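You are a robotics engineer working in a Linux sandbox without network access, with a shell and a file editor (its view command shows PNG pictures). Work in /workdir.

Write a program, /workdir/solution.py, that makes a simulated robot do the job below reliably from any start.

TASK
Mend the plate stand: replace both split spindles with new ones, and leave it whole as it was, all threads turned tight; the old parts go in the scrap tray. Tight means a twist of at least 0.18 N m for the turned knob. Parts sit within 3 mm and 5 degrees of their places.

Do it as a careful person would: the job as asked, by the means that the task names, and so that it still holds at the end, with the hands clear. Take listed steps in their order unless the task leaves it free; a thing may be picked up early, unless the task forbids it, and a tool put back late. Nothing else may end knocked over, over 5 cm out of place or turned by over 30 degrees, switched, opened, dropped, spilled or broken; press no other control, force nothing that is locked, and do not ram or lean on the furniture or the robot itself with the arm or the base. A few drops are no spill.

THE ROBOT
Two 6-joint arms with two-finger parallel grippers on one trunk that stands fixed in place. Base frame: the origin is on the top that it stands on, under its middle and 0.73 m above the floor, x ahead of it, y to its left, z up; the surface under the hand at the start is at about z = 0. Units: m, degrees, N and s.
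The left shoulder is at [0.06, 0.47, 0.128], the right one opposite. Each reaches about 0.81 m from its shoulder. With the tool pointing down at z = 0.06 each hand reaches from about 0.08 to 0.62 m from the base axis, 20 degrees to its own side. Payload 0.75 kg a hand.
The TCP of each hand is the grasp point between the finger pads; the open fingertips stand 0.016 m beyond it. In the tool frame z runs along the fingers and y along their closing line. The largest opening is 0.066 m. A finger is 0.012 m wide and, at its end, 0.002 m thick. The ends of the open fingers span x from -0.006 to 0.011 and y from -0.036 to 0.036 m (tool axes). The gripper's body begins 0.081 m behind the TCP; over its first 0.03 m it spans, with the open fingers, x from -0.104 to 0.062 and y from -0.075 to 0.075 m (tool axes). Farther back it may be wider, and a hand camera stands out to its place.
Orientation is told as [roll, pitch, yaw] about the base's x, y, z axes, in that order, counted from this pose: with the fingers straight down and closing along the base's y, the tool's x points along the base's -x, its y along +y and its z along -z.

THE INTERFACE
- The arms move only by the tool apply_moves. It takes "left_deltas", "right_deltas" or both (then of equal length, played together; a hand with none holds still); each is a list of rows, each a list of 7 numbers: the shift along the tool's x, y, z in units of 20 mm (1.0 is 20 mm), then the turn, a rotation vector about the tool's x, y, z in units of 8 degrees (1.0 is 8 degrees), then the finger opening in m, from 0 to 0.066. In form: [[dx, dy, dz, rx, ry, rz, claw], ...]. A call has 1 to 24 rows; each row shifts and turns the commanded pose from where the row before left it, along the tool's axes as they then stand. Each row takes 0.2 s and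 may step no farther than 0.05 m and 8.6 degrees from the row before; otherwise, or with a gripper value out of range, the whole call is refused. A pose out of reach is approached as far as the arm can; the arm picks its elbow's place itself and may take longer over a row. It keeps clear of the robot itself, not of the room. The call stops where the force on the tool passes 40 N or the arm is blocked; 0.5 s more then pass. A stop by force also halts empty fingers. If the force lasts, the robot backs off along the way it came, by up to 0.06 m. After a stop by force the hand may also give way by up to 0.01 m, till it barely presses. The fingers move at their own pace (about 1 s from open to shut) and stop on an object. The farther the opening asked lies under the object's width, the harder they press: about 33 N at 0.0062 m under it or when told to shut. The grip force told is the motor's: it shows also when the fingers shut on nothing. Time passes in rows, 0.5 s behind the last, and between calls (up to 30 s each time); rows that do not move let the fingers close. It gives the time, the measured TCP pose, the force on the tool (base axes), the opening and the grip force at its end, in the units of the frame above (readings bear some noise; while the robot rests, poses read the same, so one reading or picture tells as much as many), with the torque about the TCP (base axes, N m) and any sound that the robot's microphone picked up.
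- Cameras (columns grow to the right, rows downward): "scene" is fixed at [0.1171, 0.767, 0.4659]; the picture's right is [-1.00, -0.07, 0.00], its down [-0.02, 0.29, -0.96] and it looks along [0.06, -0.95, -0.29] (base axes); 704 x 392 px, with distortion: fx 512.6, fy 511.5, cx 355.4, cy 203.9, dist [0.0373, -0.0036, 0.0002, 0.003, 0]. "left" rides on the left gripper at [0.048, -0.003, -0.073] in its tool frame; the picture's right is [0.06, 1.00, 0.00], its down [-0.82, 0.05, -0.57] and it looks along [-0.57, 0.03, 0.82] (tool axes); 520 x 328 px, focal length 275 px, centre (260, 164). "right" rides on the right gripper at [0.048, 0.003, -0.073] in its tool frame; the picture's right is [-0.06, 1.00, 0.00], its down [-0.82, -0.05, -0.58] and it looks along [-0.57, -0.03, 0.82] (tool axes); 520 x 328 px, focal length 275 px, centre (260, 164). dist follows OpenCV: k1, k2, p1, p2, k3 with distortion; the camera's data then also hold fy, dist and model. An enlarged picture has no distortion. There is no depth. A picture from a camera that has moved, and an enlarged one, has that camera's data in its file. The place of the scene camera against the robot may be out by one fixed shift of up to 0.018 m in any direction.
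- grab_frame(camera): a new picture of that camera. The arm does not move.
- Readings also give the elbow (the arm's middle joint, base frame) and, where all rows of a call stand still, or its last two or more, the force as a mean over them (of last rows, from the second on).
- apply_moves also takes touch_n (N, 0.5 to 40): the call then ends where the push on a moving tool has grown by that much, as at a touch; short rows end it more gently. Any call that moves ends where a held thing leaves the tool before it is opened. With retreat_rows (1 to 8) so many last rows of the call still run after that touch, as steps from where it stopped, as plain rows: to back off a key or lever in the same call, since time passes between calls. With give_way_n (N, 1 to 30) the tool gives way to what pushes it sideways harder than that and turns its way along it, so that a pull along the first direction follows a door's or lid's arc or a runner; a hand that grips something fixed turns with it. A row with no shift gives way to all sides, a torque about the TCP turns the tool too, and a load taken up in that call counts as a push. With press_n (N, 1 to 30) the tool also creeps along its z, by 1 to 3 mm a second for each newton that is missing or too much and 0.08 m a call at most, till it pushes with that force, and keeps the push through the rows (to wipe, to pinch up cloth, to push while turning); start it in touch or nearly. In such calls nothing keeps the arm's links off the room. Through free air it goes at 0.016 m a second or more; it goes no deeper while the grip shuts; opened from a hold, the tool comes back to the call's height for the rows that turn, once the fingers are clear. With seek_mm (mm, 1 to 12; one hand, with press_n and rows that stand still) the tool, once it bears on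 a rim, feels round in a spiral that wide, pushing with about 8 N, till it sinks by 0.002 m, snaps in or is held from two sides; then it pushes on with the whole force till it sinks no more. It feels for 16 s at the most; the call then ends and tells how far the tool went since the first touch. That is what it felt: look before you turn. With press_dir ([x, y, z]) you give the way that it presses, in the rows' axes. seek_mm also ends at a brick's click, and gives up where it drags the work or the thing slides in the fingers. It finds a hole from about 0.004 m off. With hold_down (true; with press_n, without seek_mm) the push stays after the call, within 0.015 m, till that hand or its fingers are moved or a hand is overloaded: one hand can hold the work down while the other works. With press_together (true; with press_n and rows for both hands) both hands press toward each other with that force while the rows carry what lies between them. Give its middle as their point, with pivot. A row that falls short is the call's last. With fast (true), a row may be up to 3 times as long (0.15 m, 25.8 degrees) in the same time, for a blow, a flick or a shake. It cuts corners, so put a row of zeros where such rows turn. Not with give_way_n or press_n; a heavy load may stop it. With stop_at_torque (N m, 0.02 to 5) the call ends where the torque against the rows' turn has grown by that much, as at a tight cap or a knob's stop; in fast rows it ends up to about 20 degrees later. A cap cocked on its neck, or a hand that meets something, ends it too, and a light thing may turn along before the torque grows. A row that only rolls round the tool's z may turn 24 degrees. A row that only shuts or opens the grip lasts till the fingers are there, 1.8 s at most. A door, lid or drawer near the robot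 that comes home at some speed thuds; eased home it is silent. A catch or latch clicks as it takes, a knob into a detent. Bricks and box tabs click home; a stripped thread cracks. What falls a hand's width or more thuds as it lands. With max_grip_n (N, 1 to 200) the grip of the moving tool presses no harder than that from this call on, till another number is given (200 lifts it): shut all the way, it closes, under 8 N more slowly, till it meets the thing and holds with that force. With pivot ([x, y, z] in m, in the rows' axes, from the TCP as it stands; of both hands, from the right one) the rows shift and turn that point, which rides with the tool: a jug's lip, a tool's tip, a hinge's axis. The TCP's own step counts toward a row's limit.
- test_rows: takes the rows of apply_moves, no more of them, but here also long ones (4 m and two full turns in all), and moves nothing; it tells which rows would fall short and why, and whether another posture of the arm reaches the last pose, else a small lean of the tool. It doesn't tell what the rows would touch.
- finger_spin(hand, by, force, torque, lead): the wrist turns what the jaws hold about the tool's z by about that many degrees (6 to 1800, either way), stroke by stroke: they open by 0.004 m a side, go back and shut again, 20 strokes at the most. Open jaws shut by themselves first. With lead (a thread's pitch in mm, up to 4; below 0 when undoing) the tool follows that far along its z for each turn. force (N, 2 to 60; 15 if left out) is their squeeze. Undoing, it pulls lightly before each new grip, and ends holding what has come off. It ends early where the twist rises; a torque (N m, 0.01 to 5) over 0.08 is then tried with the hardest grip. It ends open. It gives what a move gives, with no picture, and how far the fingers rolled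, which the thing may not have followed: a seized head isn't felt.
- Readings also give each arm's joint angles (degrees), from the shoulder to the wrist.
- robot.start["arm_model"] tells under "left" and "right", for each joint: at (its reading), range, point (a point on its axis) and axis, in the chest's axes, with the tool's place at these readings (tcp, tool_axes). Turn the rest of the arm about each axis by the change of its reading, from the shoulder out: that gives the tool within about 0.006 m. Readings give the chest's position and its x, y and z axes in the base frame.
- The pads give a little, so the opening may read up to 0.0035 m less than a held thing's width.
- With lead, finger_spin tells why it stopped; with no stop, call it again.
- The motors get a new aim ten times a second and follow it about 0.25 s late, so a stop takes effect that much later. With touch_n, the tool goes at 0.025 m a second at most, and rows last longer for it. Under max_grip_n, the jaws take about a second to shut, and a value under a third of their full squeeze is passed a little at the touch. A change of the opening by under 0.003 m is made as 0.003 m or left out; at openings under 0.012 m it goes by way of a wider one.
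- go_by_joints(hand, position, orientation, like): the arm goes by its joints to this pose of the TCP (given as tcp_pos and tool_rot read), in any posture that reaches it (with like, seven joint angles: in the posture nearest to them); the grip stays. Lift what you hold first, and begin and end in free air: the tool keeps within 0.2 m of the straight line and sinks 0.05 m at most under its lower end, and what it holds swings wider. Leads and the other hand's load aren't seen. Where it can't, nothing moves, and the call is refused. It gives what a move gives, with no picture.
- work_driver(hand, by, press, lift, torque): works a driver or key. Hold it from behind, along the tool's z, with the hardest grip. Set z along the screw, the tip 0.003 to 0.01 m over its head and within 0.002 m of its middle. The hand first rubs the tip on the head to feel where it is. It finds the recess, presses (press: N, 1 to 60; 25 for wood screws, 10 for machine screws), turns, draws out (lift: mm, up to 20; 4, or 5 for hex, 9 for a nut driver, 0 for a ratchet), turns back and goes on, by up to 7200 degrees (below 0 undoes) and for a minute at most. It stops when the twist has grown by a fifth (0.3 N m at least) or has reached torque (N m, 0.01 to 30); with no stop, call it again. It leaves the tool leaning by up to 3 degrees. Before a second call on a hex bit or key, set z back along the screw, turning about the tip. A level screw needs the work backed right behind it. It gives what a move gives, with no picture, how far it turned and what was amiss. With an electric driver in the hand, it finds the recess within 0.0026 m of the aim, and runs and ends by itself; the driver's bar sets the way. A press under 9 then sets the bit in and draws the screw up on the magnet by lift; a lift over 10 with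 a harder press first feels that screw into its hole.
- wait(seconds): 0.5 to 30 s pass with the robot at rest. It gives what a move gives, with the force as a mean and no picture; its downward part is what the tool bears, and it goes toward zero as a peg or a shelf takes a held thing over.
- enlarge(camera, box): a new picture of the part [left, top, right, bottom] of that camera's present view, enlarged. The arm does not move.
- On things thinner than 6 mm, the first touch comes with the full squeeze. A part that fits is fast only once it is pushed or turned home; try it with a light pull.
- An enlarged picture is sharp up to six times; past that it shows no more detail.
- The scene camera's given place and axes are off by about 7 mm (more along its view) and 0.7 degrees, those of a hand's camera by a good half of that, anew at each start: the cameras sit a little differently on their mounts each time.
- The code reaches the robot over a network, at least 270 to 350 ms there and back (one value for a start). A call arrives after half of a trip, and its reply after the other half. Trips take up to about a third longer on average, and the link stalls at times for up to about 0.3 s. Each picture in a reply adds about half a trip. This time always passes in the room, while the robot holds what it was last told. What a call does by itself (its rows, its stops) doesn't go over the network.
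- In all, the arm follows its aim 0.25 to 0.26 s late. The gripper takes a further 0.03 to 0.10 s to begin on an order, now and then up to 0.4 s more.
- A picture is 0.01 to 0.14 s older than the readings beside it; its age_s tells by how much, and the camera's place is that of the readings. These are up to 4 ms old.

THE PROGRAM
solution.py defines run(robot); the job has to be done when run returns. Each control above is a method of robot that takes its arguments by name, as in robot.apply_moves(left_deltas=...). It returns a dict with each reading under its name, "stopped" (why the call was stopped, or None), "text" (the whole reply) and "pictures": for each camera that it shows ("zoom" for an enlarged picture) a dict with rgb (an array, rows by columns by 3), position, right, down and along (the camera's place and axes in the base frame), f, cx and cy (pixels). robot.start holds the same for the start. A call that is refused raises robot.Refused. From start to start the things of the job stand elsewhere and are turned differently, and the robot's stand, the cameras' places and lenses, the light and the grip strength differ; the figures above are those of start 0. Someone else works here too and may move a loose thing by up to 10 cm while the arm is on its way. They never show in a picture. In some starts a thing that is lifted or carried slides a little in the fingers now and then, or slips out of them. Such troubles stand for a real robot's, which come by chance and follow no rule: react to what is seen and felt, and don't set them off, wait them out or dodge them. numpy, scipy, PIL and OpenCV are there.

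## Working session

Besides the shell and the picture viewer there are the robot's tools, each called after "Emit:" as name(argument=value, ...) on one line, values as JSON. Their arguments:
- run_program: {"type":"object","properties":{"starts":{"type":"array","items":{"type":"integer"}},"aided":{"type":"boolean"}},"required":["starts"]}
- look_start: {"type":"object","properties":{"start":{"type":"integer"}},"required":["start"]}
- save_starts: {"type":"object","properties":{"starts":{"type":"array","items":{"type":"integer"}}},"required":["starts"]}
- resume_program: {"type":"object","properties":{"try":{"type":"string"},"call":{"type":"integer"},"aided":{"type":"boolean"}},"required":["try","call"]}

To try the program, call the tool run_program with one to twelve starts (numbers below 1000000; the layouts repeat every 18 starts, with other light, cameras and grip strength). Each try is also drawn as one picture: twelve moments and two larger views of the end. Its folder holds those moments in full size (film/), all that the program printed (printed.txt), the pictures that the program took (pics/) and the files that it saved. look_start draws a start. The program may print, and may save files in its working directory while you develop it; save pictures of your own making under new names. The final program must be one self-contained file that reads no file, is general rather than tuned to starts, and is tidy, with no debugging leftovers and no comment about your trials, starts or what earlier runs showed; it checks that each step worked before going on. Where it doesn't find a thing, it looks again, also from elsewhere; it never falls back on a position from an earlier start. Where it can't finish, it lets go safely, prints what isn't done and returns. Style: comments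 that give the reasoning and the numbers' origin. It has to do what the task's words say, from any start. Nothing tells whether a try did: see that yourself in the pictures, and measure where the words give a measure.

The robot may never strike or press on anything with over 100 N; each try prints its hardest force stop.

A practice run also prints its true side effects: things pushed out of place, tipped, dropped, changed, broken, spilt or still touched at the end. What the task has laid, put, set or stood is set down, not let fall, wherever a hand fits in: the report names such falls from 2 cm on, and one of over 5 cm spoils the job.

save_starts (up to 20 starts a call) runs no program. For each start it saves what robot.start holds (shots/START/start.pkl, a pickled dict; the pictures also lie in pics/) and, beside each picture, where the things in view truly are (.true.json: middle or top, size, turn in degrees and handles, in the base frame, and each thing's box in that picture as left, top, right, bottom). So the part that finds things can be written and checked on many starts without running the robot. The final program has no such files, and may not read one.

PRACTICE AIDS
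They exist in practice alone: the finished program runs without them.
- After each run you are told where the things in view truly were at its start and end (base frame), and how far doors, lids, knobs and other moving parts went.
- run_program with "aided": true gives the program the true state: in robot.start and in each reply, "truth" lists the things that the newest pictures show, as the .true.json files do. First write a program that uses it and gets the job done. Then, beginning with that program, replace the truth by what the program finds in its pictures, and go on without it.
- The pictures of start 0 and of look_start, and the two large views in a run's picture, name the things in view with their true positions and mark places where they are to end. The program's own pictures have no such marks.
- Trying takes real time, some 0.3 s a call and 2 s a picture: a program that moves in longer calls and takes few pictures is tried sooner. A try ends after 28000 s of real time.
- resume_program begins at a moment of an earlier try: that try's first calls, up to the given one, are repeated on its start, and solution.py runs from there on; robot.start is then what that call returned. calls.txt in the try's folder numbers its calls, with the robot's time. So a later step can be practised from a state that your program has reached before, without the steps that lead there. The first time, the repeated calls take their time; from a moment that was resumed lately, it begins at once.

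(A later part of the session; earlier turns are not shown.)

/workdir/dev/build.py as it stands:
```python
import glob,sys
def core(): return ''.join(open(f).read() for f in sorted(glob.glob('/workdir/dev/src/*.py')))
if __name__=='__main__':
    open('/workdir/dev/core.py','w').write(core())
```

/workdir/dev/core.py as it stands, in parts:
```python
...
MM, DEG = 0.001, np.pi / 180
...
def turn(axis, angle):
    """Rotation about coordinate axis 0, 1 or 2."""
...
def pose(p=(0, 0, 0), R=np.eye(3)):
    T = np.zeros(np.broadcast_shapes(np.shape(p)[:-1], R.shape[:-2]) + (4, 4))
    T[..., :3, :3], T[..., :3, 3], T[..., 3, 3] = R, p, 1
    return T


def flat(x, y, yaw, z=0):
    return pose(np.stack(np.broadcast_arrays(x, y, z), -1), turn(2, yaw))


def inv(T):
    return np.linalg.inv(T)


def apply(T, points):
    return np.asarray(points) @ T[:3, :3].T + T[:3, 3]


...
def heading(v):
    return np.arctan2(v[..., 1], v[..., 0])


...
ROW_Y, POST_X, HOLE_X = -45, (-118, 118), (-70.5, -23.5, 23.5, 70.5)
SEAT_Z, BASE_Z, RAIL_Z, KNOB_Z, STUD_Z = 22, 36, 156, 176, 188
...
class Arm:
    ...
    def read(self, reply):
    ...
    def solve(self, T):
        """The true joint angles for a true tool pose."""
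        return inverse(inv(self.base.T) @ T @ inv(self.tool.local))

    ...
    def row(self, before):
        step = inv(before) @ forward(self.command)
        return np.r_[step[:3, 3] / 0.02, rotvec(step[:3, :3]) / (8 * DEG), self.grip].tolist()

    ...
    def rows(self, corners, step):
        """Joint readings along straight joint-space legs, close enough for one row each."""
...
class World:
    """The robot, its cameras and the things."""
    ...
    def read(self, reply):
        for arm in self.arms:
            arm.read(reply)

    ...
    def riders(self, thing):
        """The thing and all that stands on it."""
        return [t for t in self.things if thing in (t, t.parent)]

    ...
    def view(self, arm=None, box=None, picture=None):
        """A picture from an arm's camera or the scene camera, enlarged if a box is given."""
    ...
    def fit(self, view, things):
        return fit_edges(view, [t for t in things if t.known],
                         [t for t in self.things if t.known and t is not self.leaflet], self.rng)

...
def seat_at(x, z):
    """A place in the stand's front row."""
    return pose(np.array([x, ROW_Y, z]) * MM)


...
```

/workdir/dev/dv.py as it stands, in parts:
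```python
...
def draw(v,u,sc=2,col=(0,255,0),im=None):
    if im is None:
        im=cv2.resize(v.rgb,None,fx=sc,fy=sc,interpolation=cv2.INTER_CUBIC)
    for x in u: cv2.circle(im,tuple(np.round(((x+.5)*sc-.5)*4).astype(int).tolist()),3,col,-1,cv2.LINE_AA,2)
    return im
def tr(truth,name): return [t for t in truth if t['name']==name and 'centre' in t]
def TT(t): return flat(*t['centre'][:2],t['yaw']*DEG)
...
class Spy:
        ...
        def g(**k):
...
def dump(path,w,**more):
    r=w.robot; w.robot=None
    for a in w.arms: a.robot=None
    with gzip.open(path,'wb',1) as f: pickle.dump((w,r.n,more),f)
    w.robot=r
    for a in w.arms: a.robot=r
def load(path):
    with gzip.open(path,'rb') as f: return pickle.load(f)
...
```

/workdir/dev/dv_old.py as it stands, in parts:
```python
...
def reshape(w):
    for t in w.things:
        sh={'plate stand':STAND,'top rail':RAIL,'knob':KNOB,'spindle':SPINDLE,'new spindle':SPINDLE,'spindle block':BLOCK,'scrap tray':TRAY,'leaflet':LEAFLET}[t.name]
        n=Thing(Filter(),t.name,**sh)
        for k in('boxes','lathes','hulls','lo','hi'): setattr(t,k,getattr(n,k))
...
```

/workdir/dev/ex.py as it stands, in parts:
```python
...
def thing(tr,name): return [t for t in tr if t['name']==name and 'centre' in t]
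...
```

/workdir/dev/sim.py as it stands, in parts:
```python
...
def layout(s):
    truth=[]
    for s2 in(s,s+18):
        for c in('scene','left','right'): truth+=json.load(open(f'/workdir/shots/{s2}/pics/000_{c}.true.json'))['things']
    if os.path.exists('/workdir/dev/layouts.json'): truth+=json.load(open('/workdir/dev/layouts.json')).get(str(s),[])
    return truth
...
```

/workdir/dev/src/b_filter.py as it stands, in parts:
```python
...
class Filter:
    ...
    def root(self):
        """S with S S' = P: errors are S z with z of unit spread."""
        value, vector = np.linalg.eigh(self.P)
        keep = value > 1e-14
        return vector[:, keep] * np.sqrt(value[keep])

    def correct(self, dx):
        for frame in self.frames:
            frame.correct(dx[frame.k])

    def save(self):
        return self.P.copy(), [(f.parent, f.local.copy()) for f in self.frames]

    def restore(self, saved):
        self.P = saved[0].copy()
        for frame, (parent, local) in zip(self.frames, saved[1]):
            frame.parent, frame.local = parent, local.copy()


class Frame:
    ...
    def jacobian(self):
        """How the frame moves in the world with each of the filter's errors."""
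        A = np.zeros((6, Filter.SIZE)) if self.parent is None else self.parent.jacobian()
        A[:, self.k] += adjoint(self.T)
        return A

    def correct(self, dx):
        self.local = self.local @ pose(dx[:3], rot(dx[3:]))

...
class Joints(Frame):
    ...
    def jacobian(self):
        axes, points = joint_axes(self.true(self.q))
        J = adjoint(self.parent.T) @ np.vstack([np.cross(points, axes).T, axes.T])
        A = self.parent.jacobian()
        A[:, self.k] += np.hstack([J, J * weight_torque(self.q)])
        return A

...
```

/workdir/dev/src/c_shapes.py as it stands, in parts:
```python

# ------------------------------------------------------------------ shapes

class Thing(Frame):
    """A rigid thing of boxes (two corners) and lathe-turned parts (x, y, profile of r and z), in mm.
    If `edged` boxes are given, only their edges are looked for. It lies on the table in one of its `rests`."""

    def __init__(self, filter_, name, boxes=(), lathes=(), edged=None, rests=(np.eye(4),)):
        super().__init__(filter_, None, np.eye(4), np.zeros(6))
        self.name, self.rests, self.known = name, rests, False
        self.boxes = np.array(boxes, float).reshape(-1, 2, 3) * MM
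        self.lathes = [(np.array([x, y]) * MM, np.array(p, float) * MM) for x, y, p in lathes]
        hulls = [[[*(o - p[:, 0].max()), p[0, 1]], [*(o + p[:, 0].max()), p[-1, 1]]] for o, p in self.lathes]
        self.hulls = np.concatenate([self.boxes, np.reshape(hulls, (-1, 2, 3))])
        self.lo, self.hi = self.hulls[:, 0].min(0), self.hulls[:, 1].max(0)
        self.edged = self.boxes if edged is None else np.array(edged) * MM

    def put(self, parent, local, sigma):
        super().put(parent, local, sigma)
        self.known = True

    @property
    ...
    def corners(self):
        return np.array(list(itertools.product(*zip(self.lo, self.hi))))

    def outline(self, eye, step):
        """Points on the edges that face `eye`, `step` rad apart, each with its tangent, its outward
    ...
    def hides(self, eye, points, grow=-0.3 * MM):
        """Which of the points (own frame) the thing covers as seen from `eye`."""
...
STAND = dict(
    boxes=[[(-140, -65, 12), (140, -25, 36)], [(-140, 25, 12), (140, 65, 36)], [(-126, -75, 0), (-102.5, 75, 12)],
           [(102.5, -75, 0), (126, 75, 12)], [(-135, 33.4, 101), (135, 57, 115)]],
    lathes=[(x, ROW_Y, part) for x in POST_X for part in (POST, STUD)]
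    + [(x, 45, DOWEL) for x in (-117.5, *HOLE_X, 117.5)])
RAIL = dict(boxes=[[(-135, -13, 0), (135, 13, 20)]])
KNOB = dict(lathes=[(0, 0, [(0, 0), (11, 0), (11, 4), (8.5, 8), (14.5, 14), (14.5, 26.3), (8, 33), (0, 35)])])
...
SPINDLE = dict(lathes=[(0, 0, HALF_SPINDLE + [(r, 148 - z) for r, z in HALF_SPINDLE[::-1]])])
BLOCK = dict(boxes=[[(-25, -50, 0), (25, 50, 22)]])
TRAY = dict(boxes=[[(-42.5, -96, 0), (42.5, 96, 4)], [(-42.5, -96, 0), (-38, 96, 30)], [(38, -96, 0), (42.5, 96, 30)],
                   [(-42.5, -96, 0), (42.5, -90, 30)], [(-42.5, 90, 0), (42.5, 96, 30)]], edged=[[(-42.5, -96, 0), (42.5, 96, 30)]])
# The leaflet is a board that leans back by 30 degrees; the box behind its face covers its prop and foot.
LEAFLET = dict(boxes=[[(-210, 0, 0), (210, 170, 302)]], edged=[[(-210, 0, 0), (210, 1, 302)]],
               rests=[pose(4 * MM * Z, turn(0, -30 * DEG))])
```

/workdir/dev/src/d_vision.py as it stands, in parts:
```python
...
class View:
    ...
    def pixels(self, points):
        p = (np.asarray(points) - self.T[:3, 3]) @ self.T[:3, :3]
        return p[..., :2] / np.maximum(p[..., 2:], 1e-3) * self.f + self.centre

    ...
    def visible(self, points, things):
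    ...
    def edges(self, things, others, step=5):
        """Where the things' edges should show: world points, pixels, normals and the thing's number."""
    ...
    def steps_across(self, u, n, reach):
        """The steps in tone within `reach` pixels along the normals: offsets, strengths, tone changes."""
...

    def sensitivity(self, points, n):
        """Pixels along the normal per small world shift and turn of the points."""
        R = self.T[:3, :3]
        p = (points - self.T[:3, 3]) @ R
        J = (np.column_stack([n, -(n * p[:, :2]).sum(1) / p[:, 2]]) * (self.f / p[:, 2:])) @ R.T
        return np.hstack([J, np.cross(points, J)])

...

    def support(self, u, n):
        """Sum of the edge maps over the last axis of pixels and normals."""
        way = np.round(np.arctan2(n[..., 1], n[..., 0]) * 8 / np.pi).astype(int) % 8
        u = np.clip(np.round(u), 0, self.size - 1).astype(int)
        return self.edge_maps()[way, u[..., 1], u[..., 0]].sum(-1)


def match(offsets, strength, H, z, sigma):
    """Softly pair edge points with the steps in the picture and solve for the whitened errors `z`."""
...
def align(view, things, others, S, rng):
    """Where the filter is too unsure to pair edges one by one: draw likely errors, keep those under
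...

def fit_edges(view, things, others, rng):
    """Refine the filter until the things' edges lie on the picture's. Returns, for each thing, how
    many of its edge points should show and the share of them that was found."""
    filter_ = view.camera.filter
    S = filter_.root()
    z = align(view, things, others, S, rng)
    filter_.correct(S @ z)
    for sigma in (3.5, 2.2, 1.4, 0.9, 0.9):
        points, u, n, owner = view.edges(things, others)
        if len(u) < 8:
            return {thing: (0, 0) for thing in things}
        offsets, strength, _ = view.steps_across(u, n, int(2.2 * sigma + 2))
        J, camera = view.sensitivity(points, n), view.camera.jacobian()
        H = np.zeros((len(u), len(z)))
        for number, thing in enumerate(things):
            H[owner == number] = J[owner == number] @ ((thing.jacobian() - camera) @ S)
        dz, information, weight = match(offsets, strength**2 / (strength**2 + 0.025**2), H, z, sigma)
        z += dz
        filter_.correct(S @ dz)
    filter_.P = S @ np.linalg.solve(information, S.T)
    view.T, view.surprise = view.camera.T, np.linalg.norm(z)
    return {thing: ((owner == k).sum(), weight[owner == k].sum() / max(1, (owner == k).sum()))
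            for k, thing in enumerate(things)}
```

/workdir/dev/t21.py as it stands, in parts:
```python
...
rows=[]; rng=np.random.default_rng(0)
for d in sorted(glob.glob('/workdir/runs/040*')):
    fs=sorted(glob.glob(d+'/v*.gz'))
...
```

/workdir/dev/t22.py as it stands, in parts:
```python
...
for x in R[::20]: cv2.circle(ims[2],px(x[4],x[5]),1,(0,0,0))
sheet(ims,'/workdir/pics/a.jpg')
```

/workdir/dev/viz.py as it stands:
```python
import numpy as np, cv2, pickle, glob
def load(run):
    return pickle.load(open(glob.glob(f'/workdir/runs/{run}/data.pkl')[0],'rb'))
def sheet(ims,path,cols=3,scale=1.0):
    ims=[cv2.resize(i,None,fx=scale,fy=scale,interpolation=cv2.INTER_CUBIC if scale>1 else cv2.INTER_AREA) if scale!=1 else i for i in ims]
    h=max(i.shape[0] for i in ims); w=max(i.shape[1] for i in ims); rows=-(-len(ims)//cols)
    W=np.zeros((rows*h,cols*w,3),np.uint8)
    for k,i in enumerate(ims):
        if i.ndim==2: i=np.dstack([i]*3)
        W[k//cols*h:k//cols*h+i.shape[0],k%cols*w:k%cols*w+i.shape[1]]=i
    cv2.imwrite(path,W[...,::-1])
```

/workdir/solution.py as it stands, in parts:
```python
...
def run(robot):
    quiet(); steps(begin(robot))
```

View /workdir/pics/s.jpg

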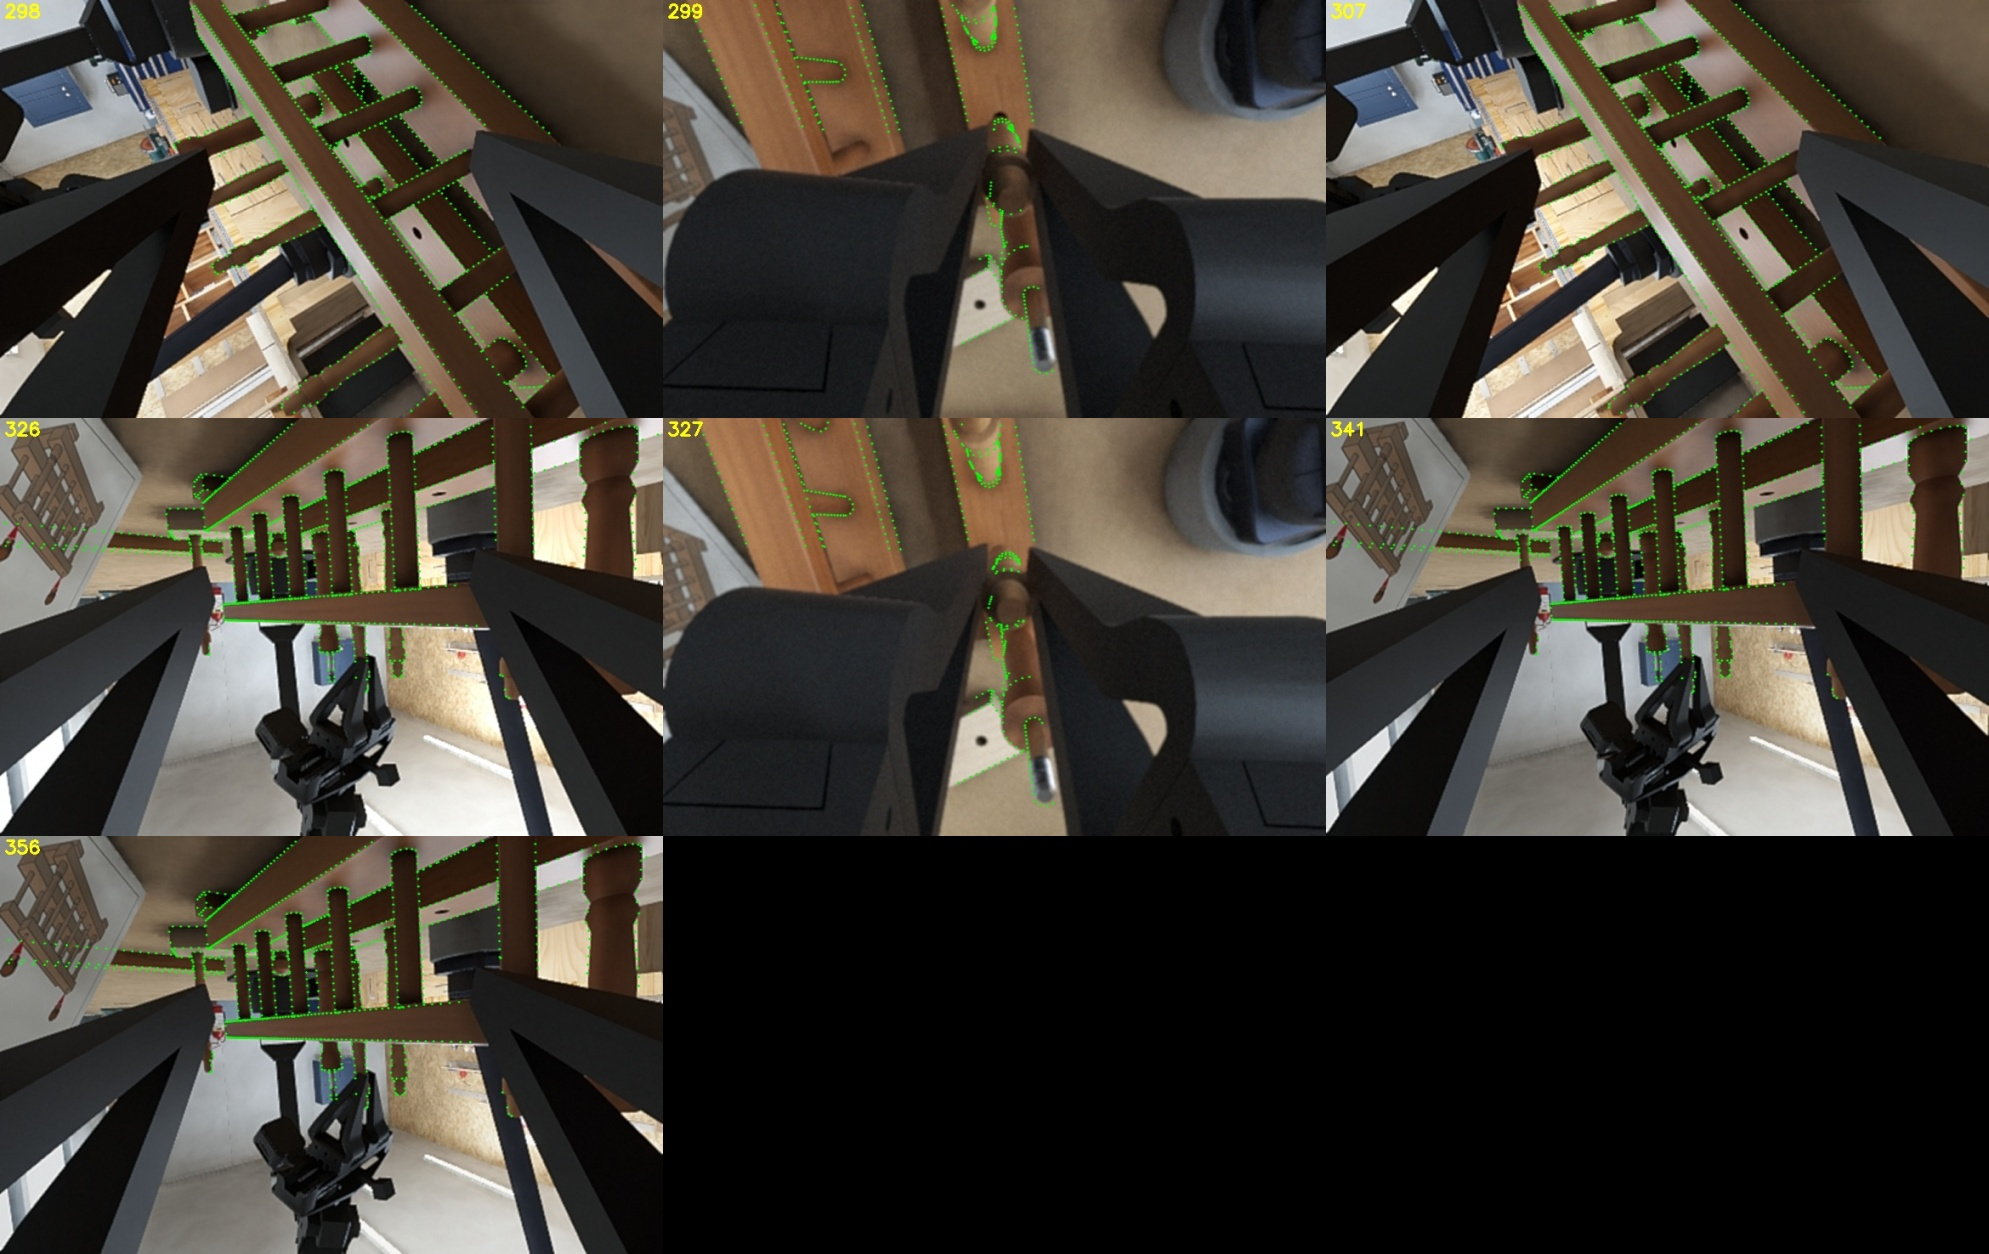

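```bash
cd /workdir/dev; python3 - <<'E'
p='src/c_shapes.py'; s=open(p).read()
s=s.replace('''# ------------------------------------------------------------------ shapes
''','''# ------------------------------------------------------------------ shapes

# Colours as log(red / green), log(green / blue) and log(brightness), each less that of the table in
# the same picture, so that light and colour cast drop out. Means and spreads, measured in pictures.
TABLE, WOOD, DARK, PALE, RED, PAPER = range(6)
PAINTS = np.array([[(0, 0, -0.08), (0.03, 0.03, 0.28)], [(0.21, 0.15, -0.38), (0.06, 0.06, 0.38)],
                   [(0, -0.07, -0.95), (0.06, 0.08, 0.35)], [(-0.055, -0.095, 0.27), (0.025, 0.03, 0.17)],
                   [(0.65, -0.17, -0.75), (0.17, 0.06, 0.4)], [(-0.14, -0.2, 0.25), (0.04, 0.045, 0.3)],
                   [(0, -0.1, -0.4), (0.3, 0.3, 1)]], np.float32)           # the last is anything else

''')
s=s.replace("boxes=(), lathes=(), edged=None, rests=(np.eye(4),)):","boxes=(), lathes=(), edged=None, rests=(np.eye(4),), paint=WOOD):")
s=s.replace("self.name, self.rests, self.known = name, rests, False","self.name, self.rests, self.paint, self.known = name, np.array(rests), paint, False")
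s=s.replace('''np.array(edged) * MM
''','''np.array(edged) * MM
        # Points well inside the thing: from any side, the picture has its paint there.
        rng = np.random.default_rng(0)
        self.core = np.vstack([a + (b - a) * rng.uniform(0.12, 0.88, (int(np.sqrt((b - a).max()) * 50), 3)) for a, b in self.edged]
                              + [[(*o, z) for z in np.arange(p[0, 1] + 0.008, p[-1, 1] - 0.006, 0.012)] for o, p in self.lathes])
''')
s=s.replace("BLOCK = dict(boxes=[[(-25, -50, 0), (25, 50, 22)]])","BLOCK = dict(boxes=[[(-25, -50, 0), (25, 50, 22)]], paint=PALE)")
s=s.replace("edged=[[(-42.5, -96, 0), (42.5, 96, 30)]])","\n            edged=[[(-42.5, -96, 0), (42.5, 96, 30)]], paint=RED)").replace(", \n            edged",",\n            edged")
s=s.replace("turn(0, -30 * DEG))])","turn(0, -30 * DEG))], paint=PAPER)")
open(p,'w').write(s)
p='src/d_vision.py'; s=open(p).read()
s=s.replace('''    def support(self, u, n):''','''    def colours(self, u):
        rgb = np.log(self.smooth[u[..., 1].astype(int), u[..., 0].astype(int)])
        return np.stack([rgb[..., 0] - rgb[..., 1], rgb[..., 1] - rgb[..., 2], rgb.mean(-1)], -1)

    def table_colour(self, things):
        """The commonest colour where the table in front of the robot should show, or None."""
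        spots = np.mgrid[4:43, -40:41, 0:1].reshape(3, -1).T * 0.01
        colours = self.colours(self.pixels(spots[self.visible(spots, things)]) + 0.5)
        if len(colours) > 40:
            some = colours[::len(colours) // 40]
            alike = np.linalg.norm(some[:, None, :2] - colours[:, :2], axis=2) < 0.05
            return np.median(colours[alike[alike.sum(1).argmax()]], 0)

    def paints(self, u):
        """For pixels, how likely each of the paints is."""
        off = (self.colours(u + 0.5) - self.table)[..., None, :] - PAINTS[:, 0]
        odds = np.exp(-0.5 * ((off / PAINTS[:, 1])**2).sum(-1)) / PAINTS[:, 1].prod(1) + 1e-9
        return odds / odds.sum(-1, keepdims=True)

    def paints_on(self, thing, others):
        points = apply(thing.T, thing.core)
        return self.paints(self.pixels(points[self.visible(points, set(others) - {thing})]))

    def support(self, u, n):''')
open(p,'w').write(s)
s=open('dv.py').read()
s+='''
def upgrade(w,v=None):
    """bring an old dump up to the present classes"""
    new=World.__new__(World); new.filter=Filter(); new.things=[]
    for t in w.things:
        shape={'plate stand':STAND,'top rail':RAIL,'knob':KNOB,'spindle':SPINDLE,'new spindle':SPINDLE,'spindle block':BLOCK,'scrap tray':TRAY,'leaflet':LEAFLET}[t.name]
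        f=Thing(Filter(),t.name,**shape)
        for k,x in f.__dict__.items():
            if k not in t.__dict__ or k in('rests','core','edged'): setattr(t,k,x)
    if not hasattr(w,'upgraded') and w.row[0].known: w.row[0].paint=w.row[2].paint=DARK
    if v is not None and not hasattr(v,'table'):
        v.table=v.table_colour(w.known)
    return w
'''
open('dv.py','w').write(s)
E
python3 build.py; cat > t23.py <<'E'
from dv import *
import sys
rng=np.random.default_rng(0); rows=[]; t0=time.time(); nf=0
def scores(w,v,root):
    th=w.riders(root); th=[t for t in th if t.known]
    p,u,n,o=v.edges(th,w.known)
    if len(u)<15: return None
    c=np.concatenate([v.paints_on(t,w.known)[:,t.paint] for t in th]) if v.table is not None else []
    off,st,_=v.steps_across(u,n,6); s2=st**2/(st**2+.04**2)
    near=(s2*np.exp(-.5*(off/1.0)**2)).max(1).mean(); far=np.mean([(s2*np.exp(-.5*((off-d)/1.0)**2)).max(1).mean() for d in(-4,4)])
    return len(u),v.support(u,n)/len(u),near,far,(np.mean(c) if len(c)>2 else np.nan)
for d in sorted(glob.glob('/workdir/runs/040*'))[int(sys.argv[1])::2]:
    for f in sorted(glob.glob(d+'/v*.gz'))[::5]:
        w,n,m=load(f); v=m['view']; upgrade(w,v); sv=w.filter.save(); w.fit(v,w.things); nf+=1
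        roots=[t for t in w.known if t.parent is None or isinstance(t.parent,Frame) and not isinstance(t.parent,Thing)]
        good=[(t,scores(w,v,t)) for t in roots]; good=[g for g in good if g[1]]
        for t,s in good: rows.append((t.name+('*' if t.parent else ''),0,*s,f))
        for k in rng.permutation(len(good))[:2]:
            t=good[k][0]; w.filter.restore(sv); dd=rng.choice([.008,.015,.03,.08]); a=rng.uniform(0,7)
            T=t.T; 
            if t.parent: t.local=pose((0,0,0),turn(1,rng.choice([-15,15])*DEG))@pose((0,0,.005))@t.local; dd=.03
            else: t.local=pose((dd*np.cos(a),dd*np.sin(a),0))@t.local
            w.fit(v,w.things); s=scores(w,v,t); nf+=1
            if s and max(np.linalg.norm(apply(t.T,t.corners())-apply(T,t.corners()),axis=1))>.006: rows.append((t.name+('*' if t.parent else ''),dd,*s,f))
pickle.dump(rows,open(f'/tmp/rows{sys.argv[1]}.pkl','wb')); print((time.time()-t0)/nf,nf)
E
python3 t23.py 0 & python3 t23.py 1; wait; cat > t24.py <<'E'
import pickle,numpy as np
np.set_printoptions(precision=2,suppress=True,linewidth=200)
R=pickle.load(open('/tmp/rows0.pkl','rb'))+pickle.load(open('/tmp/rows1.pkl','rb'))
for nm in sorted({r[0] for r in R}):
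    for lab,sel,pc in(('good',lambda d:d==0,[2,10,50]),('8-15',lambda d:0<d<.02,[50,90,98]),('30+ ',lambda d:d>.02,[50,90,98])):
        a=np.array([r[2:7] for r in R if r[0]==nm and sel(r[1]) and r[2]>=25])
        if len(a): print(f'{nm:14s}',lab,f'{len(a):3d}','sup',np.percentile(a[:,1],pc),'near',np.percentile(a[:,2],pc),'diff',np.percentile(a[:,2]-a[:,3],pc),'col',np.nanpercentile(a[:,4],pc))
E
python3 t24.py
```

```text
Still running in the background as job /tmp/bash_jobs.1000/1b6971af51fd (pid 5695).
```

```bash
cat /tmp/bash_jobs.1000/1b6971af51fd/stdout; tail -3 /tmp/bash_jobs.1000/1b6971af51fd/stderr; nproc; env | grep -i thread; python3 -c "
import numpy,cv2;print(cv2.getNumThreads());numpy.show_config()" | grep -i -m3 "name\|^[0-9]"
```

```text
1.740363035091134 344
1.4983024945933756 417
knob           good  21 sup [0.34 0.37 0.41] near [0.77 0.81 0.88] diff [0.59 0.63 0.73] col [nan nan nan]
knob           8-15   6 sup [0.   0.05 0.07] near [0.17 0.28 0.31] diff [0.03 0.1  0.15] col [nan nan nan]
knob           30+    7 sup [0.   0.04 0.04] near [0.09 0.11 0.12] diff [0.01 0.03 0.05] col [nan nan nan]
knob*          good  24 sup [0.28 0.31 0.35] near [0.76 0.77 0.83] diff [0.57 0.61 0.69] col [nan nan nan]
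knob*          30+   16 sup [0.17 0.31 0.39] near [0.44 0.66 0.8 ] diff [0.28 0.55 0.7 ] col [nan nan nan]
leaflet        good  43 sup [0.2  0.26 0.36] near [0.52 0.66 0.94] diff [0.4  0.5  0.79] col [0.22 0.37 0.45]
leaflet        8-15  11 sup [0.18 0.37 0.38] near [0.54 0.87 0.89] diff [0.42 0.73 0.74] col [0.42 0.47 0.47]
leaflet        30+   12 sup [-0.    0.18  0.25] near [0.2  0.61 0.76] diff [0.02 0.43 0.49] col [0.66 0.97 0.99]
new spindle*   good  40 sup [0.   0.09 0.26] near [0.29 0.49 0.7 ] diff [0.09 0.24 0.48] col [0.29 0.58 0.88]
new spindle*   30+   29 sup [0.01 0.15 0.23] near [0.32 0.45 0.64] diff [0.09 0.18 0.43] col [0.66 0.98 0.98]
plate stand    good 231 sup [0.19 0.24 0.3 ] near [0.6  0.67 0.74] diff [0.39 0.47 0.57] col [0.51 0.72 0.93]
plate stand    8-15  52 sup [0.07 0.22 0.27] near [0.34 0.59 0.7 ] diff [0.17 0.39 0.53] col [0.81 0.95 0.98]
plate stand    30+   91 sup [0.03 0.13 0.23] near [0.22 0.41 0.62] diff [0.08 0.24 0.44] col [0.6  0.88 0.97]
scrap tray     good  93 sup [0.13 0.17 0.24] near [0.51 0.58 0.71] diff [0.23 0.33 0.5 ] col [0.26 0.41 0.9 ]
scrap tray     8-15  34 sup [0.12 0.24 0.31] near [0.47 0.61 0.75] diff [0.23 0.45 0.65] col [0.95 1.   1.  ]
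scrap tray     30+   34 sup [0.01 0.08 0.15] near [0.29 0.48 0.65] diff [0.07 0.25 0.51] col [0.67 0.99 1.  ]
spindle block  good  92 sup [0.25 0.28 0.35] near [0.65 0.72 0.82] diff [0.44 0.53 0.62] col [0.29 0.58 0.91]
spindle block  8-15  27 sup [0.03 0.25 0.35] near [0.29 0.56 0.84] diff [0.09 0.43 0.7 ] col [0.74 0.98 0.99]
spindle block  30+   34 sup [0.   0.06 0.13] near [0.12 0.28 0.36] diff [0.02 0.14 0.22] col [0.07 0.31 0.51]
spindle*       good   9 sup [0.23 0.24 0.27] near [0.63 0.66 0.71] diff [0.42 0.43 0.46] col [0. 0. 0.]
spindle*       30+    7 sup [0.17 0.24 0.27] near [0.59 0.64 0.69] diff [0.33 0.4  0.41] col [0.   0.15 0.2 ]
top rail       good  11 sup [0.17 0.22 0.38] near [0.71 0.87 0.92] diff [0.45 0.66 0.82] col [0.23 0.31 0.92]
top rail       8-15   3 sup [0.18 0.24 0.25] near [0.68 0.71 0.72] diff [0.39 0.42 0.42] col [0.66 0.74 0.75]
top rail       30+    7 sup [0.01 0.32 0.36] near [0.08 0.75 0.79] diff [0.02 0.65 0.75] col [0.  0.6 0.9]
top rail*      good  28 sup [0.27 0.33 0.45] near [0.82 0.86 0.91] diff [0.68 0.74 0.82] col [0.48 0.74 0.94]
top rail*      30+   16 sup [0.16 0.26 0.31] near [0.39 0.54 0.61] diff [0.29 0.48 0.54] col [0.98 0.98 0.99]
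numpy/lib/_nanfunctions_impl.py:1406: RuntimeWarning: All-NaN slice encountered
  return _nanquantile_unchecked(
2
2
      "name": "gcc",
      "name": "cython",
numpy/__config__.py:155: UserWarning: Install `pyyaml` for better output
  warnings.warn("Install `pyyaml` for better output", stacklevel=1)
```

```bash
cd /workdir/dev; cat > t25.py <<'E'
from dv import *
import cProfile,pstats
L=[load(f) for f in sorted(glob.glob('/workdir/runs/040_start100/v*.gz'))[::12]]
def go():
    for w,n,m in L: upgrade(w,m['view']); w.fit(m['view'],w.things)
t=time.time(); c=time.process_time(); cProfile.run('go()','/tmp/p'); print(len(L),time.time()-t,time.process_time()-c)
pstats.Stats('/tmp/p').sort_stats('cumtime').print_stats(14)
E
python3 t25.py | head -1; OPENBLAS_NUM_THREADS=1 python3 t25.py | grep -v '^$' | cut -c1-130
```

```text
10 7.0119099617004395 13.121372783
10 4.657544374465942 4.65626547
Sat Dec 26 23:25:41 2026    /tmp/p
         2736786 function calls (2689495 primitive calls) in 4.656 seconds
   Ordered by: cumulative time
   List reduced from 258 to 14 due to restriction <14>
   ncalls  tottime  percall  cumtime  percall filename:lineno(function)
        1    0.000    0.000    4.656    4.656 {built-in method builtins.exec}
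        1    0.000    0.000    4.655    4.655 <string>:1(<module>)
        1    0.000    0.000    4.655    4.655 /workdir/dev/t25.py:4(go)
       10    0.000    0.000    4.500    0.450 /workdir/dev/core.py:1034(fit)
       10    0.026    0.003    4.500    0.450 /workdir/dev/core.py:645(fit_edges)
       60    0.015    0.000    2.372    0.040 /workdir/dev/core.py:498(edges)
       10    0.157    0.016    1.939    0.194 /workdir/dev/core.py:618(align)
      708    0.461    0.001    1.763    0.002 /workdir/dev/core.py:316(outline)
      320    0.257    0.001    1.252    0.004 /workdir/dev/core.py:574(support)
    22044    0.070    0.000    0.635    0.000 /workdir/dev/core.py:321(add)
       70    0.135    0.002    0.608    0.009 /workdir/dev/core.py:484(visible)
      320    0.304    0.001    0.602    0.002 /workdir/dev/core.py:535(edge_maps)
    16911    0.491    0.000    0.491    0.000 {method 'reduce' of 'numpy.ufunc' objects}
```

```bash
cd /workdir/dev; python3 - <<'E'
p='src/d_vision.py'; s=open(p).read()
# match score
s=s.replace('''    def sensitivity(self, points, n):''','''    def agreement(self, things, others):
        """How many edge points of the things should show, and by how much more of them lie on a step in
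        the picture than 4 pixels beside one: 0.4 to 0.8 for a right pose, mostly under 0.25 for a wrong one."""
        _, u, n, _ = self.edges(things, others)
        if len(u) < 8:
            return 0, 0
        offsets, strength, _ = self.steps_across(u, n, 6)
        strength = strength**2 / (strength**2 + 0.04**2)
        left, on, right = ((strength * np.exp(-0.5 * (offsets - aside)**2)).max(1).mean() for aside in (-4, 0, 4))
        return len(u), on - (left + right) / 2

    def sensitivity(self, points, n):''')
a=s.index('def fit_edges'); 
s=s[:a]+'''def fit_edges(view, things, others, rng):
    """Refine the filter until the things' edges lie on the picture's."""
    filter_ = view.camera.filter
    S = filter_.root()
    z = align(view, things, others, S, rng)
    filter_.correct(S @ z)
    for sigma in (3.5, 2.2, 1.4, 0.9, 0.9):
        points, u, n, owner = view.edges(things, others)
        if len(u) < 8:
            return
        offsets, strength, _ = view.steps_across(u, n, int(2.2 * sigma + 2))
        J, camera = view.sensitivity(points, n), view.camera.jacobian()
        H = np.zeros((len(u), len(z)))
        for number, thing in enumerate(things):
            H[owner == number] = J[owner == number] @ ((thing.jacobian() - camera) @ S)
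        dz, information, _ = match(offsets, strength**2 / (strength**2 + 0.025**2), H, z, sigma)
        z += dz
        filter_.correct(S @ dz)
    filter_.P = S @ np.linalg.solve(information, S.T)
    view.T = view.camera.T


def search(view, group, others, centre, reach, rng):
    """The best few poses on the table, within `reach` of `centre`, for a thing and what stands on it.
    They are judged by paint, by bare table around the thing, and by the edges that show from above."""
    thing, view.T = group[0], view.camera.T
    pixels = np.stack(np.meshgrid(*(np.arange(0, size, 2) for size in view.size)), -1)
    rays = view.rays(pixels.reshape(-1, 2))
    ground = view.T[:3, 3] + rays * view.T[2, 3] / np.maximum(-rays[:, 2:], 0.1)
    paints = view.paints(pixels)
    paints[~view.visible(ground, others).reshape(pixels.shape[:2])] = 0.25          # hidden: neither for nor against
    paints = cv2.GaussianBlur(paints.astype(np.float32), (0, 0), 0.8)
    found = []
    for rest in thing.rests:
        core, rims = [], []
        for part in group:
            T = rest @ inv(thing.T) @ part.T
            core.append(np.column_stack([apply(T, part.core), np.full(len(part.core), part.paint)]))
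            eye = apply(inv(T), Z)
            points, tangents = part.outline(eye, 0.005)[:2]
            rims.append(np.hstack([apply(T, points), apply(T, points + MM * tangents)])[~part.hides(eye, points)])
        core, rims = (rng.permutation(np.vstack(a))[:60] for a in (core, rims))
        corners = apply(rest, thing.corners())[:, :2]
        around = turn(2, np.arange(16) * np.pi / 8)[..., 0]
        around[:, :2] = corners.mean(0) + (np.ptp(corners, axis=0) / 2 + 0.012) * np.clip(around[:, :2] * 1.5, -1, 1)
        points = np.vstack([core[:, :3], around, rims[:, :3], rims[:, 3:]]).astype(np.float32)
        paint, k = np.r_[core[:, 3], [TABLE] * 16].astype(int), len(core) + 16
        weights = np.r_[np.full(len(core), 1 / len(core)), np.full(16, 0.3 / 16)]

        def score(draws):
            M = (inv(view.T) @ flat(*draws.T))[:, :3].astype(np.float32)
            p = points @ np.swapaxes(M[..., :3], 1, 2) + M[:, None, :, 3]
            u = p[..., :2] / np.maximum(p[..., 2:], 1e-3) * view.f + view.centre.astype(np.float32)
            cell = np.clip(u[:, :k], 0, view.size - 1).astype(int) // 2
            on, beyond = np.split(u[:, k:], 2, 1)
            return (paints[cell[..., 1], cell[..., 0], paint] @ weights
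                    + 2.5 * view.support(on, (beyond - on)[..., ::-1] * [1, -1]) / len(rims))

        draws = rng.uniform(-1, 1, (int(6000 + 1e5 * reach**2), 3)) * [reach, reach, np.pi] + [*centre[:2], 0]
        for step in (0.012, 0.007, 0.004, 0.002, 0.001):
            scores = np.concatenate([score(d) for d in np.array_split(draws, len(draws) // 1000)])
            order, best = np.argsort(-scores)[:1500], []
            while len(order) and len(best) < 25:            # the best draw of each neighbourhood
                best.append(order[0])
                off = draws[order] - draws[order[0]]
                order = order[(np.hypot(*off[:, :2].T) > 0.025) | (np.cos(off[:, 2]) < 0.95)]
            best, scores = draws[best], scores[best]
            draws = np.vstack([best, (best + rng.normal(size=(3000 // len(best), *best.shape)) * step * [1, 1, 6]).reshape(-1, 3)])
        found += zip(scores, flat(*best.T) @ rest)
    return sorted(found, key=lambda f: -f[0])[:3]
'''
open(p,'w').write(s)
E
python3 build.py; cat > t26.py <<'E'
from sim import *
import sys
rng=np.random.default_rng(0)
def assemble(w):
    w.rail.parent,w.rail.local=w.stand,seat_at(0,RAIL_Z)
    for k,x in zip(w.knobs,POST_X): k.parent,k.local=w.stand,seat_at(x,KNOB_Z)
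    for k,x in zip(w.row,HOLE_X): k.parent,k.local=w.stand,seat_at(x,SEAT_Z)
    for k,y in zip(w.spares,(-26,26)): k.parent,k.local=w.block,pose(np.array([0,y,8])*MM)
for d in sorted(glob.glob('/workdir/runs/040*'))[int(sys.argv[1])::4]:
    truth=json.load(open(d+'/truth.json'))+layout(int(d[-3:])%18)
    for k in range(7):
        w,n,m=load(d+f'/s{k}.gz'); v=m['view']; upgrade(w,v); assemble(w); print(d[-3:],k,end=' '); t0=time.time()
        if v.table is None: print('no table'); continue
        for th,name in((w.stand,'plate stand'),(w.block,'spindle block'),(w.tray,'scrap tray'),(w.leaflet,'plate stand leaflet')):
            T=TT(tr(truth,name)[0])@(pose((0,-.097,0))@th.rests[0] if th is w.leaflet else np.eye(4))
            vis=v.visible(apply(T,th.core),[]).mean()
            f=search(v,w.riders(th),[],(.25,0),.5,rng); sym=1 if th in(w.stand,w.leaflet) else 2
            ok=[np.linalg.norm((F-T)[:2,3])<.06 and np.cos(sym*(heading(F[:3,0])-heading(T[:3,0])))>np.cos(sym*.25) for _,F in f]
            print(f'| {name[-5:]} {vis:.1f}',' '.join(f"{'*' if o else ' '}{s:.2f}" for o,(s,_) in zip(ok,f)),end=' ')
        print(f'{time.time()-t0:.0f}s')
E
export OPENBLAS_NUM_THREADS=1; python3 t26.py 0 > /tmp/a.txt 2>&1 & python3 t26.py 3 > /tmp/b.txt 2>&1; wait; cat /tmp/a.txt /tmp/b.txt
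```

```text
100 0 | stand 1.0 *1.25  1.24  1.19 | block 1.0 *1.52 *1.48  1.14 |  tray 1.0  1.47  1.40 *1.30 | aflet 0.7  1.67  1.66  1.66 7s
100 1 | stand 0.4  0.80  0.79  0.78 | block 0.0  0.93  0.86  0.86 |  tray 0.0  0.63  0.63  0.58 | aflet 0.1  1.05  0.94  0.91 4s
100 2 | stand 0.7 *0.95 *0.91 *0.90 | block 0.0  0.94  0.93  0.87 |  tray 0.6 *1.40 *1.39 *1.28 | aflet 0.8  1.18  1.08  1.06 4s
100 3 | stand 1.0 *1.20  1.19 *1.12 | block 1.0 *1.40 *1.31  1.11 |  tray 1.0  0.92  0.92  0.86 | aflet 0.3  1.13  1.12  1.09 4s
100 4 | stand 1.0 *1.31  1.18 *1.11 | block 1.0  1.06  1.05 *1.01 |  tray 1.0 *1.94 *1.93 *1.64 | aflet 0.4  1.00  0.99  0.99 4s
100 5 | stand 1.0  1.24 *1.23 *1.18 | block 1.0 *1.56  1.05  1.01 |  tray 0.0  0.89 *0.81 *0.80 | aflet 0.2  1.07  1.06  1.05 4s
100 6 | stand 1.0 *1.22  1.08 *1.05 | block 1.0  0.99  0.98 *0.94 |  tray 0.3 *1.17 *1.17 *1.11 | aflet 0.6  1.12  1.09  1.08 4s
104 0 | stand 1.0  1.19 *1.14  1.11 | block 1.0 *1.19  1.15 *1.10 |  tray 1.0  1.01  0.95  0.94 | aflet 0.9  1.54  1.53  1.47 5s
104 1 | stand 0.4  0.90  0.89  0.87 | block 1.0 *1.59 *1.45  1.04 |  tray 0.0  0.76  0.72  0.57 | aflet 0.6  1.16  1.16  1.15 3s
104 2 | stand 0.5 *1.05  0.99  0.98 | block 1.0 *1.07  1.01  0.97 |  tray 1.0 *1.46 *1.45 *1.35 | aflet 0.6  1.05  1.04  1.02 3s
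104 3 | stand 1.0  1.17 *1.15  1.14 | block 1.0 *1.60 *1.59  1.40 |  tray 1.0  1.62  1.52  1.44 | aflet 0.5  1.45  1.44  1.31 3s
104 4 | stand 1.0  1.08  0.98  0.98 | block 1.0 *1.44 *1.43 *1.16 |  tray 1.0 *1.83 *1.79 *1.49 | aflet 0.4  1.05  0.98  0.95 4s
104 5 | stand 1.0  1.16  1.15 *1.11 | block 1.0 *1.53 *1.49 *1.40 |  tray 1.0  1.21  1.14  1.14 | aflet 0.3  1.11  1.10  1.09 4s
104 6 | stand 0.6  0.98  0.92  0.90 | block 1.0  1.20  1.11  1.11 |  tray 1.0 *1.48 *1.42 *1.40 | aflet 0.8  1.24  1.20  1.19 3s
109 0 | stand 0.4  0.86  0.84  0.83 | block 0.9 *1.49 *1.42  1.27 |  tray 1.0 *1.43  1.42  1.42 | aflet 1.0  1.57  1.52 *1.41 7s
109 1 | stand 0.3  0.82  0.74  0.73 | block 0.6  1.11 *1.01  1.00 |  tray 0.0  0.76  0.72  0.69 | aflet 0.6  1.22  1.17  1.11 4s
109 2 | stand 0.4  0.76  0.69  0.69 | block 0.2  0.86  0.84  0.83 |  tray 0.0  0.74 *0.74  0.74 | aflet 0.6  1.18  1.17  1.10 3s
109 3 | stand 1.0 *1.34  1.23 *1.15 | block 1.0 *1.38 *1.32  1.04 |  tray 1.0  1.00  0.93  0.92 | aflet 0.8  1.34  1.28  1.24 3s
109 4 | stand 0.9  0.88  0.86 *0.83 | block 1.0 *1.22  0.96  0.95 |  tray 1.0 *1.93 *1.93 *1.64 | aflet 0.7  1.06  1.04  1.03 3s
109 5 | stand 0.8  0.96 *0.94 *0.93 | block 1.0 *1.29 *1.24  1.03 |  tray 1.0  1.15 *1.10  1.09 | aflet 0.6  1.15  1.15  1.13 3s
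109 6 | stand 1.0  1.10 *1.10 *1.08 | block 1.0 *1.37 *1.35  1.22 |  tray 0.0  0.80  0.77  0.71 | aflet 0.9  1.22  1.22  1.19 3s
103 0 | stand 1.0 *1.39 *1.33  1.27 | block 1.0 *1.81 *1.78  1.13 |  tray 1.0 *1.35 *1.33 *1.20 | aflet 0.6  1.45  1.43  1.42 6s
103 1 | stand 0.1  0.64  0.64  0.61 | block 0.0  0.90  0.90  0.79 |  tray 0.0  0.82  0.76  0.69 | aflet 0.1  1.17  1.11  1.10 3s
103 2 | stand 0.6  0.80  0.80 *0.79 | block 0.0  0.99  0.94  0.92 |  tray 0.6 *1.26 *1.25  1.15 | aflet 0.8  1.23  1.19  1.18 4s
103 3 | stand 1.0 *1.52 *1.47 *1.35 | block 1.0 *1.38 *1.35  1.12 |  tray 1.0 *1.49  1.36  1.33 | aflet 0.9  1.32  1.27  1.27 4s
103 4 | stand 1.0 *1.41  1.28  1.12 | block 1.0 *1.24 *1.20 *1.15 |  tray 0.5 *1.26  1.23  1.18 | aflet 0.7  1.46  1.41  1.40 4s
103 5 | stand 0.9 *1.15 *1.04  1.00 | block 1.0 *1.27 *1.22  1.06 |  tray 1.0 *1.41 *1.36 *1.29 | aflet 0.5  1.22  1.18  1.17 4s
103 6 | stand 0.9 *1.19  1.08 *1.05 | block 1.0  1.11  1.09 *1.05 |  tray 0.3  1.03  1.01  0.99 | aflet 0.7  1.41  1.40  1.39 3s
107 0 | stand 1.0 *1.29 *1.20  1.11 | block 1.0 *1.46 *1.38  1.12 |  tray 1.0 *1.89 *1.88 *1.63 | aflet 0.6  1.63  1.60  1.60 6s
107 1 | stand 0.0  0.47  0.47  0.47 | block 0.0  0.50  0.50  0.50 |  tray 0.0  0.62  0.61  0.61 | aflet 0.0  1.39  1.37  1.36 3s
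107 2 | stand 0.1  0.62  0.61 *0.60 | block 0.0  0.91  0.88  0.78 |  tray 0.0  0.70  0.69  0.67 | aflet 0.5  1.56  1.55  1.52 3s
107 3 | stand 1.0  1.13  1.10  1.10 | block 1.0 *1.66 *1.58  1.37 |  tray 1.0  1.32  1.30  1.18 | aflet 0.8  1.46  1.42  1.42 3s
107 4 | stand 1.0 *1.44 *1.21  1.15 | block 1.0  0.98  0.95  0.94 |  tray 0.0  0.87  0.86  0.85 | aflet 0.7  1.24  1.22  1.21 3s
107 5 | stand 0.7  0.99  0.95  0.94 | block 0.0  0.90  0.89  0.85 |  tray 1.0  1.10  0.88  0.87 | aflet 0.5  1.17  1.07  1.07 3s
107 6 | stand 0.8 *1.06 *1.02  1.01 | block 1.0  0.98  0.94  0.88 |  tray 0.4  0.94 *0.94 *0.94 | aflet 0.9  1.28  1.27  1.22 4s
113 0 | stand 1.0 *1.35  1.20 *1.20 | block 1.0 *1.57 *1.49  1.26 |  tray 1.0 *1.66 *1.65 *1.43 | aflet 0.0  1.46  1.42  1.31 5s
113 1 | stand 0.3 *0.95 *0.93  0.92 | block 0.0  1.00  0.98  0.96 |  tray 0.0  0.59  0.59  0.58 | aflet 0.0  1.14  1.09  1.08 4s
113 2 | stand 0.0  0.45  0.45  0.45 | block 0.0  0.53  0.52  0.52 |  tray 0.0  0.55  0.55  0.53 | aflet 0.0  0.73  0.70  0.69 3s
113 3 | stand 0.7 *1.23  1.23  1.23 | block 1.0 *1.56  1.39  1.39 |  tray 0.0  0.82  0.82  0.77 | aflet 0.0  0.76  0.64  0.58 3s
113 4 | stand 1.0  1.10  1.04  1.04 | block 1.0 *1.39 *1.32  1.17 |  tray 1.0  1.80  1.76 *1.61 | aflet 0.0  1.37  1.36  1.32 3s
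113 5 | stand 0.8 *1.16 *1.05 *1.03 | block 0.9 *1.13  1.04 *1.00 |  tray 0.0  0.95  0.95  0.86 | aflet 0.0  0.84  0.83  0.82 3s
113 6 | stand 0.4  0.77  0.72  0.71 | block 1.0 *1.48 *1.20  1.16 |  tray 1.0 *1.82 *1.76 *1.71 | aflet 0.4  1.45  1.42  1.39 4s
```

```bash
cd /workdir/dev; cat > t27.py <<'E'
from sim import *
import sys
exec(open('t26.py').read().split('for d in')[0])
ims=[]
PAL=np.array([(200,200,120),(255,120,0),(0,0,0),(0,0,255),(255,0,0),(0,255,255),(128,128,128)])
for a in sys.argv[1:]:
    s,k=a.split('/'); d=f'/workdir/runs/040_start{s}'
    w,n,m=load(d+f'/s{k}.gz'); v=m['view']; upgrade(w,v); assemble(w); im=v.rgb.copy()
    for th,c in((w.stand,(0,255,0)),(w.block,(0,0,255)),(w.tray,(255,255,0)),(w.leaflet,(255,0,255))):
        th.local=search(v,w.riders(th),[],(.25,0),.5,rng)[0][1]
        draw(v,v.edges(w.riders(th),[],step=3)[1],1,c,im)
    px=np.stack(np.meshgrid(*(np.arange(0,z) for z in v.size)),-1)
    ims+=[cv2.resize(i,(520,328)) for i in(im,(v.paints(px)@PAL).astype(np.uint8))]
sheet(ims,'/workdir/pics/a.jpg',cols=4)
E
export OPENBLAS_NUM_THREADS=1; python3 t27.py 100/0 104/3 104/4 107/3 113/4 109/3 103/6 107/5
```

```text
(no output)
```

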